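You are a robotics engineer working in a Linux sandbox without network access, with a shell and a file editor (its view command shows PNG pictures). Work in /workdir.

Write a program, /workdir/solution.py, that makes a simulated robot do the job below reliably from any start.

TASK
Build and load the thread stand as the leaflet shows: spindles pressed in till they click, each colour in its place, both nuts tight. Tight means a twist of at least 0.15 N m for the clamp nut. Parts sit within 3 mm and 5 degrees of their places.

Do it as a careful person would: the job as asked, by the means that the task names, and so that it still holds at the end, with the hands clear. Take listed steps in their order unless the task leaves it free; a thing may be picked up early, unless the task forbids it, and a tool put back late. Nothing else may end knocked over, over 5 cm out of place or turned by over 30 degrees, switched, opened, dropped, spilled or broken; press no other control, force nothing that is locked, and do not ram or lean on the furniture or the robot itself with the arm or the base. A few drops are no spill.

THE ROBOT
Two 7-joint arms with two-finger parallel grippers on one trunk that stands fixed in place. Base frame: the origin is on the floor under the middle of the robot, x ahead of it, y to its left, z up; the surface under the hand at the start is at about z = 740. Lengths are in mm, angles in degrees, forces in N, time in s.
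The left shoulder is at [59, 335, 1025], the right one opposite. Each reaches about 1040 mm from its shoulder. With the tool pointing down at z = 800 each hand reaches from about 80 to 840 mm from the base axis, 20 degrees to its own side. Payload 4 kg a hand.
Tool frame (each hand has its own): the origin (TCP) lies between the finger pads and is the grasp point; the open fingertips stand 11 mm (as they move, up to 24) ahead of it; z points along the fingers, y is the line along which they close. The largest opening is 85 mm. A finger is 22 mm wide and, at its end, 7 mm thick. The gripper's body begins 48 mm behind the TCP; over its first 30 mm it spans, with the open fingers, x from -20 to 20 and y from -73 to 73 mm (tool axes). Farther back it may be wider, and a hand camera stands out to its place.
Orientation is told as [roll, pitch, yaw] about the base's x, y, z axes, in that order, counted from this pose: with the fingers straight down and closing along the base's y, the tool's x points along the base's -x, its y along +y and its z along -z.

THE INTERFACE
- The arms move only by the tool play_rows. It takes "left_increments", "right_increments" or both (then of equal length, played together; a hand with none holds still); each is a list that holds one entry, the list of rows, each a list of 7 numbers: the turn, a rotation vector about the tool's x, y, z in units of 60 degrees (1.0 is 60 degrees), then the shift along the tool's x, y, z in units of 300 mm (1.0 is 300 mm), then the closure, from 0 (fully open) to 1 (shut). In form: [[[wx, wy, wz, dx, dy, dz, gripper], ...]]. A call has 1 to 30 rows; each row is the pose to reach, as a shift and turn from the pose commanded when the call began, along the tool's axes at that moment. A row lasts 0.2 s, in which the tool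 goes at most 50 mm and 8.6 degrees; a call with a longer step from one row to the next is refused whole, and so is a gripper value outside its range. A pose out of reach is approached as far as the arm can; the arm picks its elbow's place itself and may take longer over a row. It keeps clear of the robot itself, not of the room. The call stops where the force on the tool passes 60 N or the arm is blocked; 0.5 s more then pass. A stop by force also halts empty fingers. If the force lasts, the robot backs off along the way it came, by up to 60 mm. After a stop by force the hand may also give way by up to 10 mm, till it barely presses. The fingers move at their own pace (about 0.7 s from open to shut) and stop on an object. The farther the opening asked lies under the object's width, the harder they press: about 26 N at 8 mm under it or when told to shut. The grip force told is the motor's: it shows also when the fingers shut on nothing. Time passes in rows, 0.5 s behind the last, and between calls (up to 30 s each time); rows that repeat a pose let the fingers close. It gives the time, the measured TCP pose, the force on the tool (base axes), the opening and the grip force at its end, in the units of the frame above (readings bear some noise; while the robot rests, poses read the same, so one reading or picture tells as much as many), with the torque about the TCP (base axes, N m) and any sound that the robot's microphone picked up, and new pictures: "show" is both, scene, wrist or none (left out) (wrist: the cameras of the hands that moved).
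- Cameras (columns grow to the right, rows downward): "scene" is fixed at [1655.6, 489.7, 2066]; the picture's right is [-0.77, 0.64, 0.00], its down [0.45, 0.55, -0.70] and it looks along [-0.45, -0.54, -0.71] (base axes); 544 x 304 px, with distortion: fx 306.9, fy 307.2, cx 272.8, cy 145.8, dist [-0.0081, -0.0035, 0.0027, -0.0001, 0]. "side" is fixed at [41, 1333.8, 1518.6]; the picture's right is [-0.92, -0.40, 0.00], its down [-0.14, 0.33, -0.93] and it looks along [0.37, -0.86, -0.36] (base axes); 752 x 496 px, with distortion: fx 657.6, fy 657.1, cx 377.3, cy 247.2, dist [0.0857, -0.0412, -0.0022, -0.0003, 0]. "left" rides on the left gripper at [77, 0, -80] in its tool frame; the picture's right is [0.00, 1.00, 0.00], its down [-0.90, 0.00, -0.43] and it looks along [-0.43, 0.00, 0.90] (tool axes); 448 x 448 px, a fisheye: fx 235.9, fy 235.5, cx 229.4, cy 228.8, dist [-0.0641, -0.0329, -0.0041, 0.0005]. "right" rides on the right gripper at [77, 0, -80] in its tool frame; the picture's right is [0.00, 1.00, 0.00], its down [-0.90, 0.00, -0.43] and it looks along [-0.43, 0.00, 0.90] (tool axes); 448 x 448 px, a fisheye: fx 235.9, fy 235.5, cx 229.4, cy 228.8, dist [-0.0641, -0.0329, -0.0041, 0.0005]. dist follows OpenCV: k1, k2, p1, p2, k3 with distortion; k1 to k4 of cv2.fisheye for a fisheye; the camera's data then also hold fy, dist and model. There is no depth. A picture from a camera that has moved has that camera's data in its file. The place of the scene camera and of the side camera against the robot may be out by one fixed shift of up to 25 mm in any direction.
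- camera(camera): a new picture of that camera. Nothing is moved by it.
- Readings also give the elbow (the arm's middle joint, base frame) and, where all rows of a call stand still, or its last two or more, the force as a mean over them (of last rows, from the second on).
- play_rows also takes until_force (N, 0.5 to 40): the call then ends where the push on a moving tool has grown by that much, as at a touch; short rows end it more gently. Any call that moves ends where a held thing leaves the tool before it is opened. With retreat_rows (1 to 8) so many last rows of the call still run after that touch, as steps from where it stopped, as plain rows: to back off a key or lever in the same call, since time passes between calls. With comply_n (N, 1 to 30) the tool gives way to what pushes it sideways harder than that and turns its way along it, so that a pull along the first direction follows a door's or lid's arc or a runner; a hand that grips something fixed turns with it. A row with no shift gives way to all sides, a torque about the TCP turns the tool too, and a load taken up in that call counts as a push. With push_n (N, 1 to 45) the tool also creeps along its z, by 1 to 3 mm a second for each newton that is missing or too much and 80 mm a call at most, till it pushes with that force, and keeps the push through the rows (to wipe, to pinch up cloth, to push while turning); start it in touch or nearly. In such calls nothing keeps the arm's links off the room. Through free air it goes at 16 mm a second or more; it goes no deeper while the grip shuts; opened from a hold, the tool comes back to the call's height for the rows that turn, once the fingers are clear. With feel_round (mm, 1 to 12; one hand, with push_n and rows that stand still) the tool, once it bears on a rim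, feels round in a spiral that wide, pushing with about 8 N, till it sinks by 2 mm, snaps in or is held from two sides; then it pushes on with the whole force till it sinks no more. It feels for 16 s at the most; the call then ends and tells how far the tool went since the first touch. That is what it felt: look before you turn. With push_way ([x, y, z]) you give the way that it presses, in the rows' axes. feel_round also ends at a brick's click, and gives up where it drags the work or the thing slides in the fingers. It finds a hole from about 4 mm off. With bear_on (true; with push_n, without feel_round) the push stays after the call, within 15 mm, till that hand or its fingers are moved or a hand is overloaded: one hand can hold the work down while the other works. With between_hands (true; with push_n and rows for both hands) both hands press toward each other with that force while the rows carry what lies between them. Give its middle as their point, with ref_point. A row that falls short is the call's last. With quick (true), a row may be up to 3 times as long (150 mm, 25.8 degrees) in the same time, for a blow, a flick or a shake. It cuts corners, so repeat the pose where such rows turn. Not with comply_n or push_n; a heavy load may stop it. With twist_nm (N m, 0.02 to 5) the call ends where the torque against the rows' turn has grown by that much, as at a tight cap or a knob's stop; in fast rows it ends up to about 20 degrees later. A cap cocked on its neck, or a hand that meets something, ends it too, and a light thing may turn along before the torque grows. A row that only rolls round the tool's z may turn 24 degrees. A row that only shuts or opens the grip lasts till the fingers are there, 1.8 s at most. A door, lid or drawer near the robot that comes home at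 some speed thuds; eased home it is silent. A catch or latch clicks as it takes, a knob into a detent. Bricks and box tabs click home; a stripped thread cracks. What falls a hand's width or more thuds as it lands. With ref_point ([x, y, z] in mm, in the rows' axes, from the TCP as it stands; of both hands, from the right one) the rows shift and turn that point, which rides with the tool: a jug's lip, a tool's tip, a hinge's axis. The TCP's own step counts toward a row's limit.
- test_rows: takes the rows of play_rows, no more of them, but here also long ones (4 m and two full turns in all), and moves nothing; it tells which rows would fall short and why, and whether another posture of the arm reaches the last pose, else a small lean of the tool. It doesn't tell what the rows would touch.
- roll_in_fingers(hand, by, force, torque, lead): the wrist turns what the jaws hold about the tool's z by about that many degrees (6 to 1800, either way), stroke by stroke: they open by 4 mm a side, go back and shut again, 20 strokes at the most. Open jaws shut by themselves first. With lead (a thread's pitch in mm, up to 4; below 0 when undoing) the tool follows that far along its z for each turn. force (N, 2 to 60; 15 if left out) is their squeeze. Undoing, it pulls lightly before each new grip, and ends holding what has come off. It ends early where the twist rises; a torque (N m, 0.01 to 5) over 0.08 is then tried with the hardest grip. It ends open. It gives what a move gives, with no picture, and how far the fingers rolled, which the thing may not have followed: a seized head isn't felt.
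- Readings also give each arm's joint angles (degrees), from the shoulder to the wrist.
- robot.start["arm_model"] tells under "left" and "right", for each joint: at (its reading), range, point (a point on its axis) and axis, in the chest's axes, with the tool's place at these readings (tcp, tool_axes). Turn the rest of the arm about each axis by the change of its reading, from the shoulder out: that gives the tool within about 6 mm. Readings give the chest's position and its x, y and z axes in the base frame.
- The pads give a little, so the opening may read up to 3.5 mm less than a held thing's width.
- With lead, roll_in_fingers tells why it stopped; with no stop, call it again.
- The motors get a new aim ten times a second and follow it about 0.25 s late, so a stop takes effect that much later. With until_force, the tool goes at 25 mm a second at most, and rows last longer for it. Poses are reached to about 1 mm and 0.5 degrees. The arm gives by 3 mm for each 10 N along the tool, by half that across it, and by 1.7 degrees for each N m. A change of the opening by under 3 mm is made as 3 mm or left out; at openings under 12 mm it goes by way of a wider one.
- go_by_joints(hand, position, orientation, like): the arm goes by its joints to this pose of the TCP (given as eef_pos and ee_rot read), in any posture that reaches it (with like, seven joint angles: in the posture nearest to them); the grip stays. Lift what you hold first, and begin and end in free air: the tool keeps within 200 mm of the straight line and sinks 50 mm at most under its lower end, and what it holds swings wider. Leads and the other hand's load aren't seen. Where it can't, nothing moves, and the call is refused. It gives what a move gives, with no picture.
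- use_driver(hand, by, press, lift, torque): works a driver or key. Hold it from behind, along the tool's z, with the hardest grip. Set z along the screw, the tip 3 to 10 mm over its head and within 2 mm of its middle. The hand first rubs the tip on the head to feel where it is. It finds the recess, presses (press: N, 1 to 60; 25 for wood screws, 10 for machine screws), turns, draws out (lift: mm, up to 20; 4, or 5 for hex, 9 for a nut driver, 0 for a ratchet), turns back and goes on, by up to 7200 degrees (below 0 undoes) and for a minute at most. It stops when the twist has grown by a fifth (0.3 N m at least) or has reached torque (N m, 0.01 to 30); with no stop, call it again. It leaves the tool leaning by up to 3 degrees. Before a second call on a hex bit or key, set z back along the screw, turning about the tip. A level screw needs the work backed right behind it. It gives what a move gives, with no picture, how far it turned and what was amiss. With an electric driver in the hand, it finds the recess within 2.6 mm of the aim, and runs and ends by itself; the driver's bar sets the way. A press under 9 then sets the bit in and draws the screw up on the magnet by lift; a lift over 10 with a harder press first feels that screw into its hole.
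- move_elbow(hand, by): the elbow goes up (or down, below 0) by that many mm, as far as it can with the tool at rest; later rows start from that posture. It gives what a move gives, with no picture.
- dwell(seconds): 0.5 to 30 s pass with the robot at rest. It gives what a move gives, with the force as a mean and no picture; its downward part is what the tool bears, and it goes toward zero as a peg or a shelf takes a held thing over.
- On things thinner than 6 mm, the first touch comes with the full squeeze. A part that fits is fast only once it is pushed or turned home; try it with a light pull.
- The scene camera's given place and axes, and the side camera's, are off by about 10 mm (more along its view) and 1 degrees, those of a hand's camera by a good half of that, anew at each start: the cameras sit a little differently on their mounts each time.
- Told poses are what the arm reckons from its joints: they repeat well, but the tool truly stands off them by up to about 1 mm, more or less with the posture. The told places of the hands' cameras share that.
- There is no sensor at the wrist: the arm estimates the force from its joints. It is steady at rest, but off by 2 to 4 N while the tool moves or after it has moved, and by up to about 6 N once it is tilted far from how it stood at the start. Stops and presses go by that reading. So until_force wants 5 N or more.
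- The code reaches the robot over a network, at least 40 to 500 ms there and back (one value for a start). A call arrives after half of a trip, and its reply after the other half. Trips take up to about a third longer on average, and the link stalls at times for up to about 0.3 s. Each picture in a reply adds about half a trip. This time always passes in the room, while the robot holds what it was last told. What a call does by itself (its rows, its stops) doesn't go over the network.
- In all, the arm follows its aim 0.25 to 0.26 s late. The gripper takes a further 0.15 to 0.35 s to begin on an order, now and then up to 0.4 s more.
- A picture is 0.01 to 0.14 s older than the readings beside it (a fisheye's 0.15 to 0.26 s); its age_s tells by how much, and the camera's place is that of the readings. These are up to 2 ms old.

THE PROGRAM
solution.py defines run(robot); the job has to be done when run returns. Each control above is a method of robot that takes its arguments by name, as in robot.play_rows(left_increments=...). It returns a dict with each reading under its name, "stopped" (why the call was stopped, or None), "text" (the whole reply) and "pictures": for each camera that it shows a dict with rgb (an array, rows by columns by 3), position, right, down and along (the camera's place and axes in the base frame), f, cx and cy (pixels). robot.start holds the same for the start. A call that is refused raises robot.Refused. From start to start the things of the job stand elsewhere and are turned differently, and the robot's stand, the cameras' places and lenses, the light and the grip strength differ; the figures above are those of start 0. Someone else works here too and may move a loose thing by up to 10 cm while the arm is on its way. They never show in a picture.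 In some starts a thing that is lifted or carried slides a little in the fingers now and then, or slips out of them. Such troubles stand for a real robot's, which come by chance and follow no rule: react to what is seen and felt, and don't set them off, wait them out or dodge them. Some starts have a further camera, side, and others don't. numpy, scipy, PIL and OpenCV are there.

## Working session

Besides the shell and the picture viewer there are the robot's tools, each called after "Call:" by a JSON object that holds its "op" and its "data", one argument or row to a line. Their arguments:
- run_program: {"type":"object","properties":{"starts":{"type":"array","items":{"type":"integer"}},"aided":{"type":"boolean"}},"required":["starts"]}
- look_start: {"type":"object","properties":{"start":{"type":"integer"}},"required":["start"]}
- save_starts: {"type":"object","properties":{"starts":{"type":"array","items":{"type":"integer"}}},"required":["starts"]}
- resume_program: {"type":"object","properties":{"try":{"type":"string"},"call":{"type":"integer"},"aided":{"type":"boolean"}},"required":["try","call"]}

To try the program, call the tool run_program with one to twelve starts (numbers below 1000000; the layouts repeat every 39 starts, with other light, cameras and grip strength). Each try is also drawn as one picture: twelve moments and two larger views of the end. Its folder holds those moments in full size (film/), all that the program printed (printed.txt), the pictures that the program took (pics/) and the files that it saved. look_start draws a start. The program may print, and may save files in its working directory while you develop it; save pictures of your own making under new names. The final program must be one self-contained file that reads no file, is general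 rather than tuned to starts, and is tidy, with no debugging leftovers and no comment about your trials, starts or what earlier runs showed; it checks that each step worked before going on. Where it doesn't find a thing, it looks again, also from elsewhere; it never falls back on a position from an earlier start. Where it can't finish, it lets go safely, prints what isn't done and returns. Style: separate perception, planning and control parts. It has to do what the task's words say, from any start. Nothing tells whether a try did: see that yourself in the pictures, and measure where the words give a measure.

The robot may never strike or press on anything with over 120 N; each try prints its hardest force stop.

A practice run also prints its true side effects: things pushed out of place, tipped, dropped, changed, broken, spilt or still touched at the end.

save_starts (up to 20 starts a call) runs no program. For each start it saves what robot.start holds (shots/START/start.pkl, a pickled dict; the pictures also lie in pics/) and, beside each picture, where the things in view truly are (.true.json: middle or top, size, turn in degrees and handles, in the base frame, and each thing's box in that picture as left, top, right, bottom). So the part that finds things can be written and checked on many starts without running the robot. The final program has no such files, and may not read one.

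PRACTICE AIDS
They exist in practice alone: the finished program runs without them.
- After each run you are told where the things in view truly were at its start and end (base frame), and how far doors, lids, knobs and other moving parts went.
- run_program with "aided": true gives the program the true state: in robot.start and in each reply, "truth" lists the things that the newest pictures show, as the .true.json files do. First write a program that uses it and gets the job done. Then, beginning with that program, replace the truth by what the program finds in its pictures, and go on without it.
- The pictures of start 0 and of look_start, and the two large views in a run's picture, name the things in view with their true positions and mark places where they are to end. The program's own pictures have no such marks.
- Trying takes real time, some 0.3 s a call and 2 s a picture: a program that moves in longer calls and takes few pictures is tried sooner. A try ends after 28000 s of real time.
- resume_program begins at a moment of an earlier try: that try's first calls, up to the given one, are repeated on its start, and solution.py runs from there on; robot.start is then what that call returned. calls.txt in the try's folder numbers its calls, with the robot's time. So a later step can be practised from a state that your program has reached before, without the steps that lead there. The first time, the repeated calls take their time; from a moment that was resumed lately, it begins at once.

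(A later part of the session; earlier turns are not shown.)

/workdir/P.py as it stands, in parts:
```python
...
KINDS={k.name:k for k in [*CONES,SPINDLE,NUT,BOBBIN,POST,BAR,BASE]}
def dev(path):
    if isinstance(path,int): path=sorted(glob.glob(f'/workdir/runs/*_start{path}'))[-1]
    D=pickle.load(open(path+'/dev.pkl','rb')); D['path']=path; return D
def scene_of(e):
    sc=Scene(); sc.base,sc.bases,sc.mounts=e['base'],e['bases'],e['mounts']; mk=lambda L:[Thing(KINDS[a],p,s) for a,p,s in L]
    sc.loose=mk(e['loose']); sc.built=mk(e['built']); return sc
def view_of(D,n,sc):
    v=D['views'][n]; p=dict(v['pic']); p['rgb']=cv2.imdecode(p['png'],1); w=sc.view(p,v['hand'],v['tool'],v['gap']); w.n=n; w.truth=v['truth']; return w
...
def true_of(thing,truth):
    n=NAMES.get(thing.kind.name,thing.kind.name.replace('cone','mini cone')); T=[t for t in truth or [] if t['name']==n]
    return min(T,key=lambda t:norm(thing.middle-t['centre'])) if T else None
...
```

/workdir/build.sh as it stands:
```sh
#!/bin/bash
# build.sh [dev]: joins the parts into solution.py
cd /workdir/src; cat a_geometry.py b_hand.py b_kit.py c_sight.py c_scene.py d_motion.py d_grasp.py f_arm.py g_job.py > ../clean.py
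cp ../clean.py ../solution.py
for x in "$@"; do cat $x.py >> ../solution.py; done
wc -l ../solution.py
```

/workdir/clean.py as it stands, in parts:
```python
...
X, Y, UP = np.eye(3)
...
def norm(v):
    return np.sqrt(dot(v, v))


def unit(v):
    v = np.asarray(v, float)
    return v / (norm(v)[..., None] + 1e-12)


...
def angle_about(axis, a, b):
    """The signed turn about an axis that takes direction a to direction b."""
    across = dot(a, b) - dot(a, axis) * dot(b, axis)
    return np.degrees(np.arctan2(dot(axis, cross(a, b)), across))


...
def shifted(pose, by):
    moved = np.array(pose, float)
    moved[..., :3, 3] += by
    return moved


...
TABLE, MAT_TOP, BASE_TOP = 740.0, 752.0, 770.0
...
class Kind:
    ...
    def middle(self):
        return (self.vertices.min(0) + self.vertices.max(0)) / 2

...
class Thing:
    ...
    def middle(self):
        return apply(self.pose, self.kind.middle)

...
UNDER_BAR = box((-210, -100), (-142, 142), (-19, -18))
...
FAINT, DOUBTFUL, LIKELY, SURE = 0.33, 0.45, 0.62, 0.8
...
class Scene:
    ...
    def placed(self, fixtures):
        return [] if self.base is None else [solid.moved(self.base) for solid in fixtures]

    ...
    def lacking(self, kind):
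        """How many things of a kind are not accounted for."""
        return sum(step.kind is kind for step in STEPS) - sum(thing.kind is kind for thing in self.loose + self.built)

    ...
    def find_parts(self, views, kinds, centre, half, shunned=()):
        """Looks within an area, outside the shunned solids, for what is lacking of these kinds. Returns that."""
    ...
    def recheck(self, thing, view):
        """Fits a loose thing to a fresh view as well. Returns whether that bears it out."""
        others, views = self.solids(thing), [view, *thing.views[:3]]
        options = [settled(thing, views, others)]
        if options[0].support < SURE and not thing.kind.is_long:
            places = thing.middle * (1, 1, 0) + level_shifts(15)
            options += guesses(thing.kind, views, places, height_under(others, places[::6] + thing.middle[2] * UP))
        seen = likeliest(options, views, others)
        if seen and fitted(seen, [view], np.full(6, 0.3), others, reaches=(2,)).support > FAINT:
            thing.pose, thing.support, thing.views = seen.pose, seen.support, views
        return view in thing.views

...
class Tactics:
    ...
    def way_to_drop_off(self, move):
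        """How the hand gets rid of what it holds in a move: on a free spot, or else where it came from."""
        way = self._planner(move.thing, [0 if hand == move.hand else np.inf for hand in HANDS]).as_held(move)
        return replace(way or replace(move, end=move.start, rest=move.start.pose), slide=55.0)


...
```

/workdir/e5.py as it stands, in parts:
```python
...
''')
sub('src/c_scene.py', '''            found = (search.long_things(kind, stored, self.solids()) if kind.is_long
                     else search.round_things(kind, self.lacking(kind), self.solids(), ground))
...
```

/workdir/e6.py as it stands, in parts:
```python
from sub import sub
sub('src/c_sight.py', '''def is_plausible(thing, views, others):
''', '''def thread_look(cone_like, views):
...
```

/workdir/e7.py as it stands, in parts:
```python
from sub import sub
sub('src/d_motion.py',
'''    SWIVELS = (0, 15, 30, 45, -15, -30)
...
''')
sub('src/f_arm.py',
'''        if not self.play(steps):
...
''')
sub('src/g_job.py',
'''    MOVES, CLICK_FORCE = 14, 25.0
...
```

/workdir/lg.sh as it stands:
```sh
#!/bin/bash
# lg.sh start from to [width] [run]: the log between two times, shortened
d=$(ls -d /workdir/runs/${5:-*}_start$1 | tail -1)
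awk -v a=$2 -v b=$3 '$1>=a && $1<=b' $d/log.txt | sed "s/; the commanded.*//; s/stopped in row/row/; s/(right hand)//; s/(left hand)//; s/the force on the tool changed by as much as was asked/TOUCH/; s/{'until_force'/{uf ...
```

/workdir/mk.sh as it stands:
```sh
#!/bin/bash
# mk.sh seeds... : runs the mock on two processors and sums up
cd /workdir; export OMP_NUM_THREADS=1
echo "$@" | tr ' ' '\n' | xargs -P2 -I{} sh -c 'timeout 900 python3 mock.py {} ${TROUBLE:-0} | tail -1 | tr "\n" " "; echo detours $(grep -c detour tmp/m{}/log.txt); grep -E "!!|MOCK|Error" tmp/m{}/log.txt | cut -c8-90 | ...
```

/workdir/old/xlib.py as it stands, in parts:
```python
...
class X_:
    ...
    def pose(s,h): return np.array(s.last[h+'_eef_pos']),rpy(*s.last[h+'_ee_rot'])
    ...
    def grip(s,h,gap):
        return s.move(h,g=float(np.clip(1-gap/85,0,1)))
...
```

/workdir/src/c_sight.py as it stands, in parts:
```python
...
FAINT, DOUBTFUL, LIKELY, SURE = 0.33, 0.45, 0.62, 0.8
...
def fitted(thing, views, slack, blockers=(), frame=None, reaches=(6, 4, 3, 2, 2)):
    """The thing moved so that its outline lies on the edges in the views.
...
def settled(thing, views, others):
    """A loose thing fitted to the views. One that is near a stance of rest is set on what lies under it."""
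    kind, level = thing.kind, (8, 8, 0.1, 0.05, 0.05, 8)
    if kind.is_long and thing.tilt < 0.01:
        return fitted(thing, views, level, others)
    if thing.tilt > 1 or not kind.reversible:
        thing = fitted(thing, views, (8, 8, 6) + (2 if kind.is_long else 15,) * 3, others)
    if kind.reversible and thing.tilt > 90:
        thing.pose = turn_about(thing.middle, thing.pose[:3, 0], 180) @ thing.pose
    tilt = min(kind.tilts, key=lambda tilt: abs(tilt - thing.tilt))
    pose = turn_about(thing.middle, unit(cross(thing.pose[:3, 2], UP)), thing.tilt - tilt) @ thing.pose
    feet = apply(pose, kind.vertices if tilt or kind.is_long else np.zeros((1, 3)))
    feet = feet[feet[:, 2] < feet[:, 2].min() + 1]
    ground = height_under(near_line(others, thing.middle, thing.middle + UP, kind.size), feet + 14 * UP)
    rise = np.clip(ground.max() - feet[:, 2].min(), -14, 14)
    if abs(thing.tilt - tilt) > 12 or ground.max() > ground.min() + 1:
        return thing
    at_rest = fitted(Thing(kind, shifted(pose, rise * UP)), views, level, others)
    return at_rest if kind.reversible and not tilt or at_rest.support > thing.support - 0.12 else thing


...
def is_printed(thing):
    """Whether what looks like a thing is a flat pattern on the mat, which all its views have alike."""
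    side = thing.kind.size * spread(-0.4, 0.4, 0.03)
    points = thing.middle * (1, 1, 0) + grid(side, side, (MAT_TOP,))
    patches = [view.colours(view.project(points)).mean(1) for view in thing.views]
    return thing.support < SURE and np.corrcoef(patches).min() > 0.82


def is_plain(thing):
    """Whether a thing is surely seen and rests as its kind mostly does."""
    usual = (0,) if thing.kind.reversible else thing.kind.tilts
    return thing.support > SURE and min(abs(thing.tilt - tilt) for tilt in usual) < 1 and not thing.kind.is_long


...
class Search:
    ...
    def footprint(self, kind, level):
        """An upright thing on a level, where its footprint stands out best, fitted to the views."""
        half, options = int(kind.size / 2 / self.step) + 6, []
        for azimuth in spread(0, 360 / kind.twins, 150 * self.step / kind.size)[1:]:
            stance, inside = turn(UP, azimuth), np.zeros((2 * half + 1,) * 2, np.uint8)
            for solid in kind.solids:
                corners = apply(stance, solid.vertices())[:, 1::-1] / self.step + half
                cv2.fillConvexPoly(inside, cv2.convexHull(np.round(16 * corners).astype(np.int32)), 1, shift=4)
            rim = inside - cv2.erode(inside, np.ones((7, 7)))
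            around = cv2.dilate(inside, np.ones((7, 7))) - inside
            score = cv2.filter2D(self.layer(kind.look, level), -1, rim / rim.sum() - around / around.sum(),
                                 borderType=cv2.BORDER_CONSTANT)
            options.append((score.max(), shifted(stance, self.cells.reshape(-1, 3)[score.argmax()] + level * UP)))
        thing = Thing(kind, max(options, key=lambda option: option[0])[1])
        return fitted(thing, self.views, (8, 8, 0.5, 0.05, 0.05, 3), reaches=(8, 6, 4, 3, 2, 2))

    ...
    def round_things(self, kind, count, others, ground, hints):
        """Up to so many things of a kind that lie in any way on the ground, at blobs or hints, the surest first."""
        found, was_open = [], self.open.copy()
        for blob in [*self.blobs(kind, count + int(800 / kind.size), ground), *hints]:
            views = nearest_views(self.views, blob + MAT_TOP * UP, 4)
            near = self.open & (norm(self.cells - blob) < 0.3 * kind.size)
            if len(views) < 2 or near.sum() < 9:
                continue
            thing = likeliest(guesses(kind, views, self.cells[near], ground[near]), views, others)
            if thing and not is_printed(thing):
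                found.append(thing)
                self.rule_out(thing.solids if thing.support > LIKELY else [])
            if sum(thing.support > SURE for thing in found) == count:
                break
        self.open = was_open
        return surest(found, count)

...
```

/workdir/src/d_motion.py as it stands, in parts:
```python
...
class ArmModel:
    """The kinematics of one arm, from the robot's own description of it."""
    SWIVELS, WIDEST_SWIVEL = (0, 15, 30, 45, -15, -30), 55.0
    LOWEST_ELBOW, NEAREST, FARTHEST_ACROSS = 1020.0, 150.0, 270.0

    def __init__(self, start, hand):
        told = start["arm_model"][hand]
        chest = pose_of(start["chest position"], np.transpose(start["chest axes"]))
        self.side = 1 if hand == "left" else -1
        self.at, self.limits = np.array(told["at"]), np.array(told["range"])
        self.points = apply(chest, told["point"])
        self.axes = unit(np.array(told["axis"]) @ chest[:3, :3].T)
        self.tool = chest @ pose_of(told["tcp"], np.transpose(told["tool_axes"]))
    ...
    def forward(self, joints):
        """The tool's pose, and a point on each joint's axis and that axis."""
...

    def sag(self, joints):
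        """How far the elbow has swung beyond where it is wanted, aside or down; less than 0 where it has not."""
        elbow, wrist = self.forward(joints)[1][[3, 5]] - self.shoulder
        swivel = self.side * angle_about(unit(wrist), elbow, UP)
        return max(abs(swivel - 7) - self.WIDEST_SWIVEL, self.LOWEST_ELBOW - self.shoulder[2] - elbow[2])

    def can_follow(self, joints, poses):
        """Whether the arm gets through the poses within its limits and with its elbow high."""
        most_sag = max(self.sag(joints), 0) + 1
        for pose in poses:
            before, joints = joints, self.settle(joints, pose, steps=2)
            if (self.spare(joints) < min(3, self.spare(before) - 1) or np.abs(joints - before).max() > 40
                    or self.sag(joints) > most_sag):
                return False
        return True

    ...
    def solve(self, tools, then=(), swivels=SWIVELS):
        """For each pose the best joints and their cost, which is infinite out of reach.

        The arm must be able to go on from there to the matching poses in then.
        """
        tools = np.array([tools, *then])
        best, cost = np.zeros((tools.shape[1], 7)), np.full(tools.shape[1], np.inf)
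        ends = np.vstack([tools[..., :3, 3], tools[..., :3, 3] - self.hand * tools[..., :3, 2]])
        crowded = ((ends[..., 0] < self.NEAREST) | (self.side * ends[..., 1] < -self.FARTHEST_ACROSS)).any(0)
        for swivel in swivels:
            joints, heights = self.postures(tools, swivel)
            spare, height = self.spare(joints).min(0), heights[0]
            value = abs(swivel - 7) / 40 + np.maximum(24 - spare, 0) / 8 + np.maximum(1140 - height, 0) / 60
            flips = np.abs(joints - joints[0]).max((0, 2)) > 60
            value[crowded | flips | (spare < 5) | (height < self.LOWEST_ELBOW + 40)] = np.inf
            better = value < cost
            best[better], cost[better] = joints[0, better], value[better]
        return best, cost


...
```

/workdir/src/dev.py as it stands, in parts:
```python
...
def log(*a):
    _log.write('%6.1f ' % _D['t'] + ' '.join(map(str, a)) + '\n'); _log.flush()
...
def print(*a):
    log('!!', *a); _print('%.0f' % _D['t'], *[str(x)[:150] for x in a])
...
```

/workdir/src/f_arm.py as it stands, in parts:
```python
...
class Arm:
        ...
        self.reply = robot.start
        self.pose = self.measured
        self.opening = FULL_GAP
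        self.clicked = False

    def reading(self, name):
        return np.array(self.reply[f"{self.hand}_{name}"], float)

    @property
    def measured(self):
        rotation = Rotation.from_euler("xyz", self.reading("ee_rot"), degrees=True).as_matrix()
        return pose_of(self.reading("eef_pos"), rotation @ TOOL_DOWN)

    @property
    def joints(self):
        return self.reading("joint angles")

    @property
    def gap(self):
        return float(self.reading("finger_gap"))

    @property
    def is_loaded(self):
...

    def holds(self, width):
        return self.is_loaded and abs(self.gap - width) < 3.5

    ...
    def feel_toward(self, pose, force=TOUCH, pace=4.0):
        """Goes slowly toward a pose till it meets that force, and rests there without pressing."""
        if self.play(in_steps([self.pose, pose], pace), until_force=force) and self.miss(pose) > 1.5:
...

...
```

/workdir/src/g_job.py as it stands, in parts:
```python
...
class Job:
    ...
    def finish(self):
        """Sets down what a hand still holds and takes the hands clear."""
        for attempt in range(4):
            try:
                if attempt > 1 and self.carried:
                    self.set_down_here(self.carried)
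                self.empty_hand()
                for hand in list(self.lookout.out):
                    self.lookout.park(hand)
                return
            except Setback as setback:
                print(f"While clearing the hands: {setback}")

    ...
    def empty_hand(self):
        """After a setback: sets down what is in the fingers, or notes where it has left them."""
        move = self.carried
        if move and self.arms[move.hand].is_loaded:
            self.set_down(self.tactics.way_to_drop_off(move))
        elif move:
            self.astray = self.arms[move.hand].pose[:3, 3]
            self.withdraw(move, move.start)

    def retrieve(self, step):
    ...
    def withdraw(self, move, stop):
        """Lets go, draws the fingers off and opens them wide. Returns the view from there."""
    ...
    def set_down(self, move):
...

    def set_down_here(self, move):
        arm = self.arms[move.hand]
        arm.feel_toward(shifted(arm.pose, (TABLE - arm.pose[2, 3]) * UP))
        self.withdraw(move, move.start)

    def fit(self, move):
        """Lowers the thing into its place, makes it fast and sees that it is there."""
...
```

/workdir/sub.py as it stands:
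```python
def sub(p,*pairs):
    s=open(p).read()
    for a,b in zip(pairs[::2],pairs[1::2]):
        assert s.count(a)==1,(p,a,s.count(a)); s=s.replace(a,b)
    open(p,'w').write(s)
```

```bash
cd /workdir && grep -n '!!' runs/021_start51/log.txt | head; T=$(grep '!!' runs/021_start51/log.txt | head -1 | awk '{print int($1)}'); ./lg.sh 51 $((T-25)) $((T+45)) 200 | tail -40; cat t57.py | head -30
```

```text
409: 796.6 !! Setback with the purple cone: the left hand did not get there: stopped in row 8 (left hand): the held thing left the tool; the commanded pose is now the measured one
413: 799.2 !! Setback with the purple cone: the left hand did not get there: stopped in row 3 (left hand): the held thing left the tool; the commanded pose is now the measured one
549:1136.2 !! Stopped: the purple cone is not to be found. Not done: the purple cone, the left post, the right post, the guide bar, the left nut, the right nut.
 775.2 l 22 {uf: 10} [463.8,-15.7,821] [0,-20,50] F [1,1,1] gap 39.7 E[256,98,1316] ["row 22 : TOUCH
 775.2 height -0.1
 775.2 height -0.1
 776.4 l 1 [463.9,-15.6,821] [0,-20,50] F [1,1,0] gap 52.4 
 777.9 l 4 [455.8,-24.4,889.2] [0,-20,50] F [-2,4,2] gap 52.4 
 779.2 l 1 [456.7,-24.6,888.8] [0,-20,50] F [-1,4,2] gap 85.3 
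 779.2 in place True view 101 true-seen [1.2,-0.5,-0] tilt 0/0
 779.2 PLAN the purple cone: purple cone left direct cost 0.7 from [355,318,786] tilt 0 tool 10 10 hold [-0.5,0,45.2] w 38.5 52.5 52.5 0.5s
 785.7 l 25 [361.5,317.5,866.8] [0,-10,180] F [-1,2,-1] gap 85.3 E[215,278,1413] 
 785.7 recheck True purple cone view 102 0.83 moved [-0.2,0.3,-0] true-seen [0.5,-0.1,-0.3] tilt 0/0
 787.5 l 1 [361.5,317.4,866.7] [0,-10,180] F [-1,2,-1] gap 52.4 
 788.5 l 2 [361,318.7,831.8] [-0,-10,180] F [-0,1,2] gap 52.4 
 790.8 l 9 {uf: 10} [355.7,318.4,797.3] [-0,-10,180] F [2,1,1] gap 52.4 
 792.7 l 1 [355.9,318.3,797.4] [-0,-10,180] F [2,1,1] gap 40 
 795.5 l 30 [384.5,221.4,841.1] [1,-8,146] F [1,2,7] gap 7.6 E[236,239,1396] [row 8 : the held thing left the tool
 796.6 l 3 [384.3,221.3,841.2] [1,-8,146] F [1,2,7] gap 7.3 
 796.6 !! Setback with the purple cone: the left hand did not get there: row 8 : the held thing left the tool
 796.6 PLAN DROP OFF purple cone left detour to [369,244,753] tilt 0 cost 0.9 from [354,318,786] tilt 0 tool 10 10 hold [-1.4,0,45.1] w 38.5 52.5 52.5 0.4s
 798.1 l 10 [380.1,225.6,861.1] [2,-9,154] F [-1,2,-0] gap 0 E[223,247,1404] [row 3 : the held thing left the tool
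 799.2 l 3 [380.1,225.6,861] [2,-9,154] F [-1,2,-0] gap 0 [heard: thud]
 799.2 !! Setback with the purple cone: the left hand did not get there: row 3 : the held thing left the tool
 800.6 l 1 [380.1,225.6,861] [2,-9,154] F [-1,2,-0] gap 53.2 
 802.1 l 4 [385.8,224.6,931.1] [2,-9,154] F [-2,2,1] gap 53.2 
 803.4 l 1 [385.7,224.6,930.8] [2,-9,154] F [-2,3,0] gap 85.3 
 810.2 l 30 [350.7,225.1,937.7] [-0,-19,0] F [-1,3,3] gap 85.3 E[50,339,1445] 
 813.9 l 15 [448.3,384.2,887.3] [5,19,76] F [-3,-0,2] gap 85.3 E[278,379,1381] 
 816.4 l 9 [485.7,191.9,919] [19,-5,44] F [-1,2,0] gap 85.3 
 816.4 search [purple cone] [380,226,752] [190,190] views 104 3 1s
 820.2 l 10 [635.1,263.3,981.8] [0,0,90] F [-2,1,2] gap 85.3 E[326,265,1344] 
 822.3 l 7 [596.9,452.9,982.3] [-0,-0,120] F [-1,1,0] gap 85.3 
 824.2 l 6 [465.5,520.2,982.5] [0,0,105] F [-1,2,1] gap 85.3 
 826.3 l 7 [355.2,460.6,981.7] [0,-0,75] F [-2,1,0] gap 85.3 
 828.4 l 7 [505.2,359.4,981.7] [0,-0,75] F [1,2,2] gap 85.3 
 830.5 l 7 [373.2,232.7,981.5] [0,-0,60] F [-2,3,-1] gap 85.3 
 833.2 l 10 [329.8,480.4,1099.4] [0,0,90] F [-1,2,1] gap 85.3 E[54,336,1446] 
 836.3 r 12 [634.9,-291.5,981.2] [-0,-0,-90] F [1,-1,-2] gap 85.3 E[331,-346,1346] 
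 838.4 r 7 [596,-481.5,981.7] [0,-0,-120] F [2,0,-2] gap 85.3 
 840.5 r 7 [446.5,-541.1,981.5] [-0,-0,-120] F [3,-1,-3] gap 85.3 
import re,glob,sys,numpy as np
for f in sorted(glob.glob('runs/0*_start*/log.txt')):
    if f[5:8]<(sys.argv[1] if len(sys.argv)>1 else '016') or f[5:8]=='019': continue
    L=open(f).read().split('\n'); last=-99
    for i,l in enumerate(L):
        if 'left the tool' in l and '> play' in l:
            t=float(l[:7])
            if t-last<8: continue
            last=t
            m=re.search(r'\[([-\d.]+),([-\d.]+),([-\d.]+)\] \[.*F \[[-\d.]+,[-\d.]+,([-\d.]+)\] gap ([\d.]+)',l); p=np.array([float(m[k]) for k in (1,2,3)])
            kind=[k[1] for q in L[:i] if ' PLAN ' in q for k in [re.search(r'(\w+ cone|\w+) (left|right) (direct|detour)',q)] if k][-1]
            nx=[q for q in L[i:i+90] if 'found '+kind in q or 'Stopped' in q][:1]; r=''
            if nx and 'found' in nx[0]:
                n=re.search(r'\[([-\d.]+),([-\d.]+),([-\d.]+)\] ([\d.]+) tilt (\d+)',nx[0]); r='off %3.0f tilt %s'%(np.hypot(float(n[1])-p[0],float(n[2])-p[1]),n[5])
            print(kind.split()[-1].ljust(8),f[5:-8].replace('_start',':').ljust(8),'t%5.0f'%t,p.round().astype(int),'F',m[4],'gap',m[5],r)
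```

```bash
cd /workdir && python3 t57.py 010 | awk '{ for(i=1;i<=NF;i++) if($i=="gap" && $(i+1)>1.5) print }'; python3 t57.py 010 | wc -l; grep -h "slid in the fingers" runs/0{16,17,18,20,21}_start*/log.txt | wc -l;  grep -l "slid in the fingers" runs/0{16,17,18,20,21}_start*/log.txt
```

```text
1
2
runs/016_start48/log.txt
runs/020_start54/log.txtTraceback (most recent call last):
  File "/workdir/t57.py", line 14, in <module>
    n=re.search(r'\[([-\d.]+),([-\d.]+),([-\d.]+)\] ([\d.]+) tilt (\d+)',nx[0]); r='off %3.0f tilt %s'%(np.hypot(float(n[1])-p[0],float(n[2])-p[1]),n[5])
                                                                                                                       ~^^^
TypeError: 'NoneType' object is not subscriptable
Traceback (most recent call last):
  File "/workdir/t57.py", line 14, in <module>
    n=re.search(r'\[([-\d.]+),([-\d.]+),([-\d.]+)\] ([\d.]+) tilt (\d+)',nx[0]); r='off %3.0f tilt %s'%(np.hypot(float(n[1])-p[0],float(n[2])-p[1]),n[5])
                                                                                                                       ~^^^
TypeError: 'NoneType' object is not subscriptable
grep: runs/018_start*/log.txt: No such file or directory
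grep: runs/018_start*/log.txt: No such file or directory
```

```bash
cd /workdir && ls runs | sed 's/_start.*//' | uniq -c | tr '\n' ' '; python3 t57.py 016 | awk '{ for(i=1;i<=NF;i++) if($i=="gap" && $(i+1)>1.5) print }'; python3 t57.py 016 | wc -l; for s in 48 54; do T=$(grep -h 'slid in the' runs/0{16,20}_start$s/log.txt 2>/dev/null| head -1 | awk '{print int($1)}'); echo == $s; ./lg.sh $s $((T-8)) $((T+22)) 150; done
```

```text
      1 003       1 004       1 005       1 006       1 007       1 008       1 009       1 010       1 011       1 012      12 013      12 014      12 015      12 016      10 017       1 018       1 019      10 020      10 021 cone     016:45   t  933 [396 297 830] F 1.0 gap 20.9 off  61 tilt 94
nut      016:45   t 2083 [ 643 -144  900] F -0.0 gap 23.2 off 249 tilt 49
cone     016:48   t  576 [468 406 842] F 7.0 gap 21.2 off   1 tilt 0
post     016:68   t  623 [ 535 -295  926] F 1.0 gap 5.7 
post     016:68   t 1102 [ 568 -180  944] F 2.0 gap 5.7 off 197 tilt 98
cone     017:115  t  536 [653 216 868] F -0.0 gap 23.5 off  18 tilt 174
cone     020:55   t  719 [357 133 842] F 13.0 gap 22.0 off   6 tilt 0
cone     020:66   t  728 [471 254 871] F -2.0 gap 10.3 off  13 tilt 0
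cone     021:51   t  796 [384 221 841] F 7.0 gap 7.6 
cone     021:71   t  714 [608 155 869] F 2.0 gap 23.7 off   9 tilt 0
32
== 48
 799.4 r 9 {uf: 10} [403.4,-1.5,779.8] [-0,0,-90] F [1,-0,0] gap 36.4 
 800.8 r 1 [403.1,-1.4,779.8] [-0,0,-90] F [1,-0,1] gap 22 
 805.4 r 19 [555.5,-0.7,977] [0,-0,-90] F [0,0,-1] gap 22 
 805.4 hold view 100 change [0.2,-0,-0.3] 0 true-seen [-0.7,1.1,0.7] tilt 0/0
 806.4 r 1 [555.4,-0.7,977.3] [0,-0,-90] F [0,-0,-1] gap 22 
 810 r 15 {uf: 10} [556.9,0,923.8] [0,0,-90] F [-1,-1,7] gap 22 
 810.8 r 1 [556.7,-0.1,924.3] [0,0,-90] F [-0,0,-1] gap 22 
 810.8 height -0.1
 810.8 height -0.1
 812 r 1 [556.8,0.2,924.3] [0,0,-90] F [-0,0,-0] gap 36.4 
 813.5 r 4 [556.6,0.2,994] [0,0,-90] F [1,2,-1] gap 36.4 
 815.1 r 1 [556.7,0.3,994.1] [0,0,-90] F [1,2,-1] gap 84.8 
 815.1 in place True view 101 true-seen [0,1.2,0.2] tilt 0/0
 815.1 PLAN the left nut: nut right detour to [396,58,753] tilt 0 cost 8.7 from [530,-368,758] tilt 0 tool 0 0 hold [-0,0,26] w 26 40 40 3.6s
 824.3 r 30 [533.6,-313.8,868] [0,-0,117] F [0,1,-0] gap 84.8 
 826.5 r 8 [530,-368,847] [0,-0,90] F [0,-0,0] gap 84.8 
 826.5 recheck True nut view 102 0.95 moved [0.5,0.5,0] no truth
== 54
1046.2 r 30 [468.2,-132.4,957.7] [-0,1,-38] F [2,-1,-1] gap 5.1 E[259,-325,1396] 
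1049.1 r 11 [454.9,-93.4,961.1] [0,0,-0] F [0,-2,-0] gap 5.1 E[275,-324,1387] 
1049.1 hold view 123 change [1.4,-0.3,0.2] 1.4 true-seen [14.4,-0.4,-38.8] tilt 11/1
1049.1 !! Setback with the right post: it has slid in the fingers
1049.1 PLAN DROP OFF post right detour to [589,-199,753] tilt 0 cost 0.7 from [521,-276,837] tilt 0 tool 0 0 hold [-0.3,0,142] w 14 28 28 0.4s
1056.9 r 30 [589.9,-198.3,955.7] [0,-0,-140] F [0,1,-1] gap 5.1 E[306,-291,1364] 
1058 r 2 [588.7,-198.1,955.4] [0,-0,-140] F [0,0,-1] gap 5.1 
1058 hold view 124 change [-1.1,-2,0.1] 1.8 true-seen [-10.4,-8.3,-38.1] tilt 11/2
1061.1 r 17 {uf: 10} [590,-197.9,931.8] [0,-0,-140] F [0,1,-0] gap 5.1 E[313,-290,1359] ["row 9 : TOUCH
1062.5 r 1 [588.7,-198.5,932] [0,-0,-140] F [0,1,-0] gap 28.1 
1064.2 r 4 [589.7,-198.6,1002.3] [0,0,-140] F [0,-1,-2] gap 28.1 
1066 r 1 [589.8,-198.7,1001.8] [0,-0,-140] F [0,-1,-2] gap 85.3 
1066 recheck False post view 125 0.00 moved [0,0,0] true-seen [62,18.7,-77.5] tilt 90/0
1071 r 18 [522,-253,977.2] [14,-13,-47] F [2,0,0] gap 85.3 E[171,-357,1430] 
```

```bash
cd /workdir && cat t58.py; cat t38.py; cat t18.py; grep -n "nut" runs/021_start111/log.txt | cut -c1-170 | head -30
```

```text
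from P import *
D=dev(111); ims=[]
for n,p in ((39,(375,-199,753)),(56,(375,-199,753)),(62,(698,-314,765))):
    e=[e for e in D['events'] if e['name']=='search' and e['views'][0]==n][0]
    sc=scene_of(e); V=[view_of(D,k,sc) for k in e['views']]
    t=sc.find_parts(V,[NUT],e['centre'],e['half'])[0]; o=sc.solids(t)
    sh=[fitted(Thing(NUT,shifted(t.pose,s*t.pose[:3,1]*(1,1,0))),V,(1,1,.1,.05,.05,.05),o,reaches=(2,2)).support for s in (-26,-13,13,26)]
    print(n,t.middle,t.tilt,t.support,np.round(sh,2),t.pose[:3,1])
    ims+=[draw(v,[t],r=36,size=280,txt=v.n) for v in V]
save('v/a.png',montage(ims,3))
from P import *
# t38.py kinds runs... : replays searches for some kinds; tells what is not plain or is lacking
kinds=[KINDS[k] for k in sys.argv[1].split(',')]
for path in sys.argv[2:]:
    try: D=dev(path)
    except Exception: continue
    done=0
    for e in D['events']:
        if e['name']!='search': continue
        sc=scene_of(e); ks=[k for k in kinds if k.name in e['kinds'] and sc.lacking(k)]
        if not ks or len(e['views'])>25 or len(e['views'])>10 and done: continue
        V=[view_of(D,k,sc) for k in e['views']]; done|=len(V)>10; t0=time.time(); n=sum(sc.lacking(k) for k in ks)
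        if len(V)>10:
            nx=[q for q in D['events'] if q['t']>e['t']][:1]
            sc.loose+=[t for t in (scene_of(nx[0]).loose if nx else []) if t.kind not in ks and not t.kind.is_long and t.support>.6]
        F=sc.find_parts(V,ks,e['centre'],e['half'],sc.placed([UNDER_BAR]) if len(V)>10 else ())
        odd=[t for t in F if not is_plain(t)]
        if odd or len(F)<n: print(path[5:].replace('_start',':'),'v',e['views'][0],len(V),'%d/%d'%(len(F),n),' | '.join('%s %s t%.0f az%.0f %.2f'%(t.kind.name,t.middle.round().astype(int).tolist(),t.tilt,angle_about(UP,X,t.pose[:3,2]),t.support) for t in odd),'%.0fs'%(time.time()-t0),flush=True)
from P import *
# replays rechecks: t18.py start:view ...
ims=[]
for a in sys.argv[1:]:
    s,n=map(int,a.split(':')); D=dev(s); e=[e for e in D['events'] if e['name']=='recheck' and e['views'][0]==n][0]
    sc=scene_of(e); th=sc.loose[e['index']]; v=view_of(D,n,sc); th.views=[view_of(D,k,sc) for k in e['earlier']]; earlier=list(th.views)
    if th.kind is BAR and D['path'].count('014'): th.pose=sc.base@STORES[2][1]; th.views=[]
    old=Thing(th.kind,th.pose.copy()); others=sc.solids(th); V=[v]+th.views[:3]
    seen=settled(th,V,others); one=fitted(seen,[v],(2,2,.1,.05,.05,.05),others,reaches=(3,2,2))
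    print(a,th.kind.name,e['earlier'],'support',round(seen.support,2),round(one.support,2),is_plausible(seen,V,others),err(old,v.truth),'>',err(seen,v.truth),'->',sc.recheck(th,v),err(th,v.truth))
    r=200 if th.kind.is_long else 50
    ims+=[draw(v,[old],r=r,size=300,txt=a),draw(v,[seen],old.middle,r=r,size=300)]
    ims+=[draw(earlier[0],[seen],old.middle,r=r*.6,size=300)] if earlier else [ims[-1]*0]
save('v/a.png',montage(ims,6 if len(ims)>9 else 3))
41:  67.5   found nut [698.0,-402.0,758.0] 1.00 tilt 0 no truth
42:  67.5   found nut [378.0,-199.0,756.0] 0.52 tilt 44 no truth
81: 193.6 search ['nut'] [378.0,-199.0,756.0] [44.0,44.0] views 39 3 1s
82: 193.6   found nut [375.0,-199.0,753.0] 0.61 tilt 90 no truth
83: 193.6 search ['nut'] [606.0,-14.0,770.0] [290.0,590.0] views 1 20 3s
99: 235.5 search ['nut'] [606.0,-14.0,770.0] [290.0,590.0] views 1 34 6s
100: 235.5   found nut [375.0,-199.0,753.0] 0.70 tilt 90 no truth
105: 262.1 search ['nut'] [375.0,-199.0,753.0] [44.0,44.0] views 56 3 2s
106: 262.1   found nut [375.0,-199.0,753.0] 0.60 tilt 90 no truth
107: 262.1 search ['nut'] [606.0,-14.0,770.0] [290.0,590.0] views 1 34 5s
108: 262.1   found nut [551.0,-377.0,774.0] 0.46 tilt 62 no truth
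112: 279.7 search ['nut'] [551.0,-377.0,774.0] [44.0,44.0] views 59 3 0s
113: 279.7 search ['nut'] [606.0,-14.0,770.0] [290.0,590.0] views 1 34 4s
114: 279.7   found nut [675.0,-349.0,765.0] 0.45 tilt 86 no truth
118: 294.5 search ['nut'] [675.0,-349.0,765.0] [44.0,44.0] views 62 3 0s
119: 294.5   found nut [698.0,-314.0,765.0] 0.62 tilt 90 no truth
153: 380.1 search ['nut'] [606.0,-14.0,770.0] [290.0,590.0] views 1 66 9s
154: 380.1   found nut [375.0,-199.0,753.0] 0.67 tilt 90 no truth
159: 411.5 search ['nut'] [375.0,-199.0,753.0] [44.0,44.0] views 97 3 1s
160: 411.5   found nut [375.0,-199.0,753.0] 0.59 tilt 90 no truth
161: 411.5 search ['nut'] [606.0,-14.0,770.0] [290.0,590.0] views 1 66 7s
312: 757.1 recheck True nut view 127 0.63 moved [0.1,-3.9,-0.0] no truth
331: 801.3 recheck True nut view 134 0.69 moved [0.0,0.5,-0.0] no truth
661:1461.0 PLAN the left nut: nut right detour to [459.0,9.0,753.0] tilt 0 cost 8.6 from [698.0,-402.0,758.0] tilt 0 tool 0 0 hold [-0.0,0.0,26.0] w 26.0 40.0 40.0 2.4s r
663:1467.6 recheck True nut view 252 1.00 moved [-0.1,-0.1,0.0] no truth
676:1490.6 recheck True nut view 254 1.00 moved [1.9,0.5,0.1] no truth
677:1490.6 PLAN the left nut: nut left direct cost 3.0 from [461.0,9.0,758.0] tilt 0 tool 0 0 hold [-0.0,0.0,28.0] w 26.0 40.0 40.0 0.4s real 3099
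680:1499.9 recheck True nut view 255 1.00 moved [-0.8,-0.3,-0.0] no truth
700:1709.6 PLAN the right nut: nut right detour to [457.0,-35.0,760.0] tilt 35 cost 13.7 from [698.0,-317.0,765.0] tilt 90 tool 0 55 hold [14.0,0.0,15.0] w 26.0 40.0 40.0
703:1719.5 recheck False nut view 258 0.69 moved [0.0,0.0,0.0] no truth
```

```bash
cd /workdir && cp -r src old/src_021 && cat > e8.py <<'EOF'
from sub import sub
sub('src/g_job.py',
'''                if attempt > 1 and self.carried:
                    self.set_down_here(self.carried)
''','''                if attempt > 1 and self.carried:
                    self.let_go(self.carried)
''',
'''        """After a setback: sets down what is in the fingers, or notes where it has left them."""
        move = self.carried
        if move and self.arms[move.hand].is_loaded:
            self.set_down(self.tactics.way_to_drop_off(move))
        elif move:
            self.astray = self.arms[move.hand].pose[:3, 3]
            self.withdraw(move, move.start)
''','''        """After a setback: sets what is in the fingers down on a free spot, if it can still be carried there."""
        if self.carried:
            move, arm = self.carried, self.arms[self.carried.hand]
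            if arm.holds(move.grip.width) or arm.is_loaded and move.thing.kind.is_long:
                self.set_down(self.tactics.way_to_drop_off(move))
            else:
                self.let_go(move)

    def let_go(self, move):
        """Lowers what the fingers may still pinch onto whatever is under it, and notes where it has left them."""
        arm = self.arms[move.hand]
        if arm.is_loaded and not arm.is_borne:
            arm.feel_toward(shifted(arm.pose, (TABLE - arm.pose[2, 3]) * UP), force=7.0, pace=3.0)
        self.astray = arm.pose[:3, 3]
        self.withdraw(move, move.start)
''',
'''    def set_down_here(self, move):
        arm = self.arms[move.hand]
        arm.feel_toward(shifted(arm.pose, (TABLE - arm.pose[2, 3]) * UP))
        self.withdraw(move, move.start)

''','')
sub('src/f_arm.py',
'''    def holds(self, width):
''','''    @property
    def is_borne(self):
        """Whether something pushes the tool up."""
        return self.reading("wrist_force")[2] > 4.5

    def holds(self, width):
''')
sub('src/d_motion.py',
'''    LOWEST_ELBOW, NEAREST, FARTHEST_ACROSS = 1020.0, 150.0, 270.0
''','''    LOWEST_ELBOW, NEAREST, FARTHEST_ACROSS, BERTH = 1020.0, 150.0, 270.0, 145.0
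''',
'''    def sag(self, joints):
        """How far the elbow has swung beyond where it is wanted, aside or down; less than 0 where it has not."""
        elbow, wrist = self.forward(joints)[1][[3, 5]] - self.shoulder
        swivel = self.side * angle_about(unit(wrist), elbow, UP)
        return max(abs(swivel - 7) - self.WIDEST_SWIVEL, self.LOWEST_ELBOW - self.shoulder[2] - elbow[2])

    def can_follow(self, joints, poses):
        """Whether the arm gets through the poses within its limits and with its elbow high."""
        most_sag = max(self.sag(joints), 0) + 1
''','''    def intrusion(self, points):
        """How far points lie within the berth that the other arm is given over its shoulder."""
        return self.BERTH - norm((points - self.shoulder * (1, -1, 1))[..., :2])

    def strain(self, joints):
        """How far the elbow has swung aside or down, or the wrist across, beyond where they are wanted."""
        elbow, wrist = self.forward(joints)[1][[3, 5]]
        swivel = self.side * angle_about(unit(wrist - self.shoulder), elbow - self.shoulder, UP)
        return max(0, abs(swivel - 7) - self.WIDEST_SWIVEL, self.LOWEST_ELBOW - elbow[2], self.intrusion(wrist))

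    def can_follow(self, joints, poses):
        """Whether the arm gets through the poses within its limits, with its elbow high and clear of the other."""
        most_strain = self.strain(joints) + 1
''',
'''self.sag(joints) > most_sag):''','''self.strain(joints) > most_strain):''',
'''        crowded = ((ends[..., 0] < self.NEAREST) | (self.side * ends[..., 1] < -self.FARTHEST_ACROSS)).any(0)
''','''        across = (self.side * ends[..., 1] < -self.FARTHEST_ACROSS) | (self.intrusion(ends) > -15)
        crowded = ((ends[..., 0] < self.NEAREST) | across).any(0)
''')
sub('src/c_sight.py',
'''(8, 8, 0.1, 0.05, 0.05, 8)
    if kind.is_long and thing.tilt < 0.01:''','''(8, 8, 0.1, 0.005, 0.005, 8)
    if kind.is_long and thing.tilt < 0.3:''',
'''(8, 8, 0.5, 0.05, 0.05, 3)''','''(8, 8, 0.5, 0.005, 0.005, 3)''',
'''def is_plain(thing):''','''def is_shadow(thing, others):
    """Whether what looks like a thing is a band of shadow, which it would fit as well a little to either side."""
    aside = thing.kind.size / 3 * thing.pose[:3, 1] * (1, 1, 0)
    fits = (fitted(Thing(thing.kind, shifted(thing.pose, by)), thing.views, (1, 1, 0.1, 0.05, 0.05, 0.05), others,
                   reaches=(2, 2)) for by in (aside, -aside))
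    return thing.support < SURE and min(fit.support for fit in fits) > 0.7 * thing.support


def is_plain(thing):''',
'''if thing and not is_printed(thing):''','''if thing and not (is_printed(thing) or is_shadow(thing, others)):''')
EOF
python3 e8.py && ./build.sh dev && cat > t59.py <<'EOF'
from P import *
import P
# logs the shadow ratio of every doubtful find in replayed searches
rec=[]
def is_shadow(thing,others):
    aside = thing.kind.size / 3 * thing.pose[:3, 1] * (1, 1, 0)
    if thing.support>=SURE: return False
    f=[fitted(Thing(thing.kind, shifted(thing.pose, by)), thing.views, (1, 1, 0.1, 0.05, 0.05, 0.05), others, reaches=(2, 2)).support for by in (aside, -aside)]
    rec.append((thing,min(f)/thing.support,max(f)/thing.support)); return False
P.is_shadow=is_shadow
for path in sys.argv[1:]:
    D=dev(path); picks=[]
    for e in D['events']:
        if e['name']=='hold': pass
    L=open(path+'/log.txt').read()
    import re
    done=0
    for e in D['events']:
        if e['name']!='search': continue
        sc=scene_of(e); ks=[KINDS[k] for k in e['kinds'] if sc.lacking(KINDS[k]) and not KINDS[k].is_long]
        if not ks or len(e['views'])>25 or len(e['views'])>10 and done: continue
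        V=[view_of(D,k,sc) for k in e['views']]; done|=len(V)>10; rec.clear()
        F=sc.find_parts(V,ks,e['centre'],e['half'],sc.placed([UNDER_BAR]) if len(V)>10 else ())
        T=sum((v.truth or [] for v in V),[])
        for t,a,b in rec:
            tr=true_of(t,T); d=norm(np.array(tr['centre'])-t.middle) if tr else -1
            print(path[5:].replace('_start',':'),e['views'][0],t.kind.name.replace(' ','_'),t.middle.round().astype(int).tolist(),'t%.0f'%t.tilt,'sup %.2f'%t.support,'lo %.2f hi %.2f'%(a,b),'err %.0f'%d,'kept' if t in F else '',flush=True)
EOF
export OMP_NUM_THREADS=1; (timeout 560 python3 t59.py runs/020_* > tmp/t59a.txt 2>&1 &); timeout 560 python3 t59.py runs/021_* > tmp/t59b.txt 2>&1; sleep 20; wc -l tmp/t59?.txt
```

```text
2297 ../solution.py
   85 tmp/t59a.txt
  108 tmp/t59b.txt
  193 total
```

```bash
cd /workdir && pgrep -f t59 ; cat tmp/t59?.txt | awk '{for(i=1;i<=NF;i++) if($i=="lo") lo=$(i+1); print lo, $0}' | sort -rn | head -42 | cut -d' ' -f2-; echo; cat tmp/t59?.txt | awk '{for(i=1;i<=NF;i++) {if($i=="lo") lo=$(i+1); if($i=="err") e=$(i+1)}; if(e>=0 && e<8) print lo, $0}' | sort -rn | head -8 | cut -d' ' -f2-
```

```text
021:111 289 nut [701, -307, 765] t81 sup 0.51 lo 1.04 hi 1.08 err -1 
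021:111 265 nut [701, -280, 764] t81 sup 0.52 lo 1.02 hi 1.03 err -1 
021:111 289 nut [700, -279, 763] t81 sup 0.53 lo 0.99 hi 1.00 err -1 kept
021:111 265 nut [701, -257, 765] t83 sup 0.52 lo 0.98 hi 1.01 err -1 
021:111 262 nut [700, -270, 763] t81 sup 0.54 lo 0.98 hi 0.99 err -1 
021:111 268 nut [700, -266, 763] t82 sup 0.55 lo 0.97 hi 1.00 err -1 
021:111 268 nut [700, -266, 763] t82 sup 0.56 lo 0.96 hi 0.97 err -1 kept
021:111 259 nut [698, -303, 765] t90 sup 0.49 lo 0.93 hi 0.94 err -1 
021:111 259 nut [698, -303, 765] t90 sup 0.49 lo 0.93 hi 0.94 err -1 
021:111 259 nut [698, -303, 765] t90 sup 0.49 lo 0.93 hi 0.94 err -1 
021:111 262 nut [701, -304, 767] t81 sup 0.60 lo 0.92 hi 0.92 err -1 kept
021:111 265 nut [700, -299, 764] t81 sup 0.58 lo 0.91 hi 0.92 err -1 kept
021:111 265 nut [701, -317, 765] t82 sup 0.56 lo 0.90 hi 1.01 err -1 
021:111 62 nut [698, -314, 765] t90 sup 0.61 lo 0.88 hi 0.90 err -1 kept
021:111 1 nut [370, 10, 753] t50 sup 0.45 lo 0.84 hi 0.86 err -1 
021:111 259 nut [698, -259, 765] t90 sup 0.51 lo 0.80 hi 0.84 err -1 kept
021:111 259 nut [698, -259, 765] t90 sup 0.51 lo 0.80 hi 0.84 err -1 kept
021:111 259 nut [698, -259, 765] t90 sup 0.51 lo 0.80 hi 0.84 err -1 kept
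021:111 62 nut [698, -319, 765] t90 sup 0.58 lo 0.78 hi 1.01 err -1 
020:55 1 bobbin [247, 201, 762] t90 sup 0.46 lo 0.78 hi 0.79 err 278 
021:74 1 bobbin [521, -238, 766] t45 sup 0.45 lo 0.75 hi 0.79 err 360 
020:55 1 bobbin [422, -192, 765] t40 sup 0.50 lo 0.55 hi 0.67 err 226 kept
020:46 1 bobbin [538, 113, 761] t75 sup 0.56 lo 0.54 hi 0.69 err 114 
021:71 1 bobbin [622, -141, 764] t40 sup 0.52 lo 0.51 hi 0.69 err 376 
021:51 42 bobbin [396, 428, 750] t90 sup 0.71 lo 0.44 hi 0.47 err 1 kept
021:51 1 bobbin [472, -139, 765] t40 sup 0.46 lo 0.44 hi 0.68 err 572 
021:51 1 bobbin [396, 429, 750] t82 sup 0.72 lo 0.43 hi 0.52 err 1 kept
020:46 1 bobbin [572, -141, 765] t38 sup 0.49 lo 0.37 hi 0.53 err 368 
021:70 1 bobbin [576, -190, 767] t90 sup 0.45 lo 0.34 hi 0.36 err 389 
020:49 1 bobbin [568, 160, 766] t90 sup 0.51 lo 0.29 hi 0.33 err 173 
021:74 1 nut [570, -373, 758] t0 sup 0.58 lo 0.25 hi 0.25 err -1 kept
021:111 39 nut [375, -199, 753] t90 sup 0.60 lo 0.25 hi 0.37 err -1 kept
021:111 1 nut [378, -198, 756] t43 sup 0.52 lo 0.24 hi 0.42 err -1 kept
021:74 1 spindle [667, 144, 771] t6 sup 0.46 lo 0.23 hi 0.26 err 297 
021:69 1 nut [483, -274, 758] t0 sup 0.65 lo 0.23 hi 0.28 err -1 kept
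021:111 97 nut [375, -199, 753] t90 sup 0.58 lo 0.23 hi 0.32 err -1 
020:39 1 bobbin [308, 128, 758] t0 sup 0.79 lo 0.22 hi 0.22 err 1 kept
021:111 97 nut [375, -199, 753] t90 sup 0.59 lo 0.21 hi 0.33 err -1 kept
020:47 1 spindle [441, -231, 771] t0 sup 0.52 lo 0.21 hi 0.31 err 95 
020:46 1 spindle [490, -322, 770] t0 sup 0.53 lo 0.21 hi 0.35 err 96 
020:47 1 nut [439, -229, 758] t0 sup 0.77 lo 0.20 hi 0.20 err -1 kept
021:71 1 red_cone [581, 468, 760] t94 sup 0.73 lo 0.19 hi 0.21 err 1 kept

021:51 42 bobbin [396, 428, 750] t90 sup 0.71 lo 0.44 hi 0.47 err 1 kept
021:51 1 bobbin [396, 429, 750] t82 sup 0.72 lo 0.43 hi 0.52 err 1 kept
020:39 1 bobbin [308, 128, 758] t0 sup 0.79 lo 0.22 hi 0.22 err 1 kept
021:71 1 red_cone [581, 468, 760] t94 sup 0.73 lo 0.19 hi 0.21 err 1 kept
020:57 1 bobbin [422, 95, 758] t0 sup 0.79 lo 0.19 hi 0.22 err 1 kept
020:46 1 bobbin [495, 220, 758] t0 sup 0.78 lo 0.19 hi 0.21 err 1 kept
021:74 1 purple_cone [378, 186, 786] t0 sup 0.65 lo 0.18 hi 0.20 err 1 kept
021:111 1 blue_cone [678, 165, 786] t0 sup 0.76 lo 0.18 hi 0.18 err 1 kept
```

```bash
cd /workdir && python3 - <<'EOF'
from sub import sub
sub('src/c_scene.py','''        if seen and fitted(seen, [view], np.full(6, 0.3), others, reaches=(2,)).support > FAINT:
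''','''        if seen and fitted(seen, [view], np.full(6, 0.3), others, reaches=(2,)).support > min(FAINT, seen.support / 2):
''')
EOF
./build.sh dev; awk 'length>120' clean.py; timeout 570 ./mk.sh 3 5 9 16
```

```text
2297 ../solution.py
5 time 1111 real 139 placed 18 of 18 detours 4
      2 MOCK go_by_joints
3 time 1175 real 166 placed 18 of 18 detours 6
      2 MOCK go_by_joints
9 time 1170 real 144 placed 18 of 18 detours 7
16 time 1121 real 133 placed 18 of 18 detours 6
```

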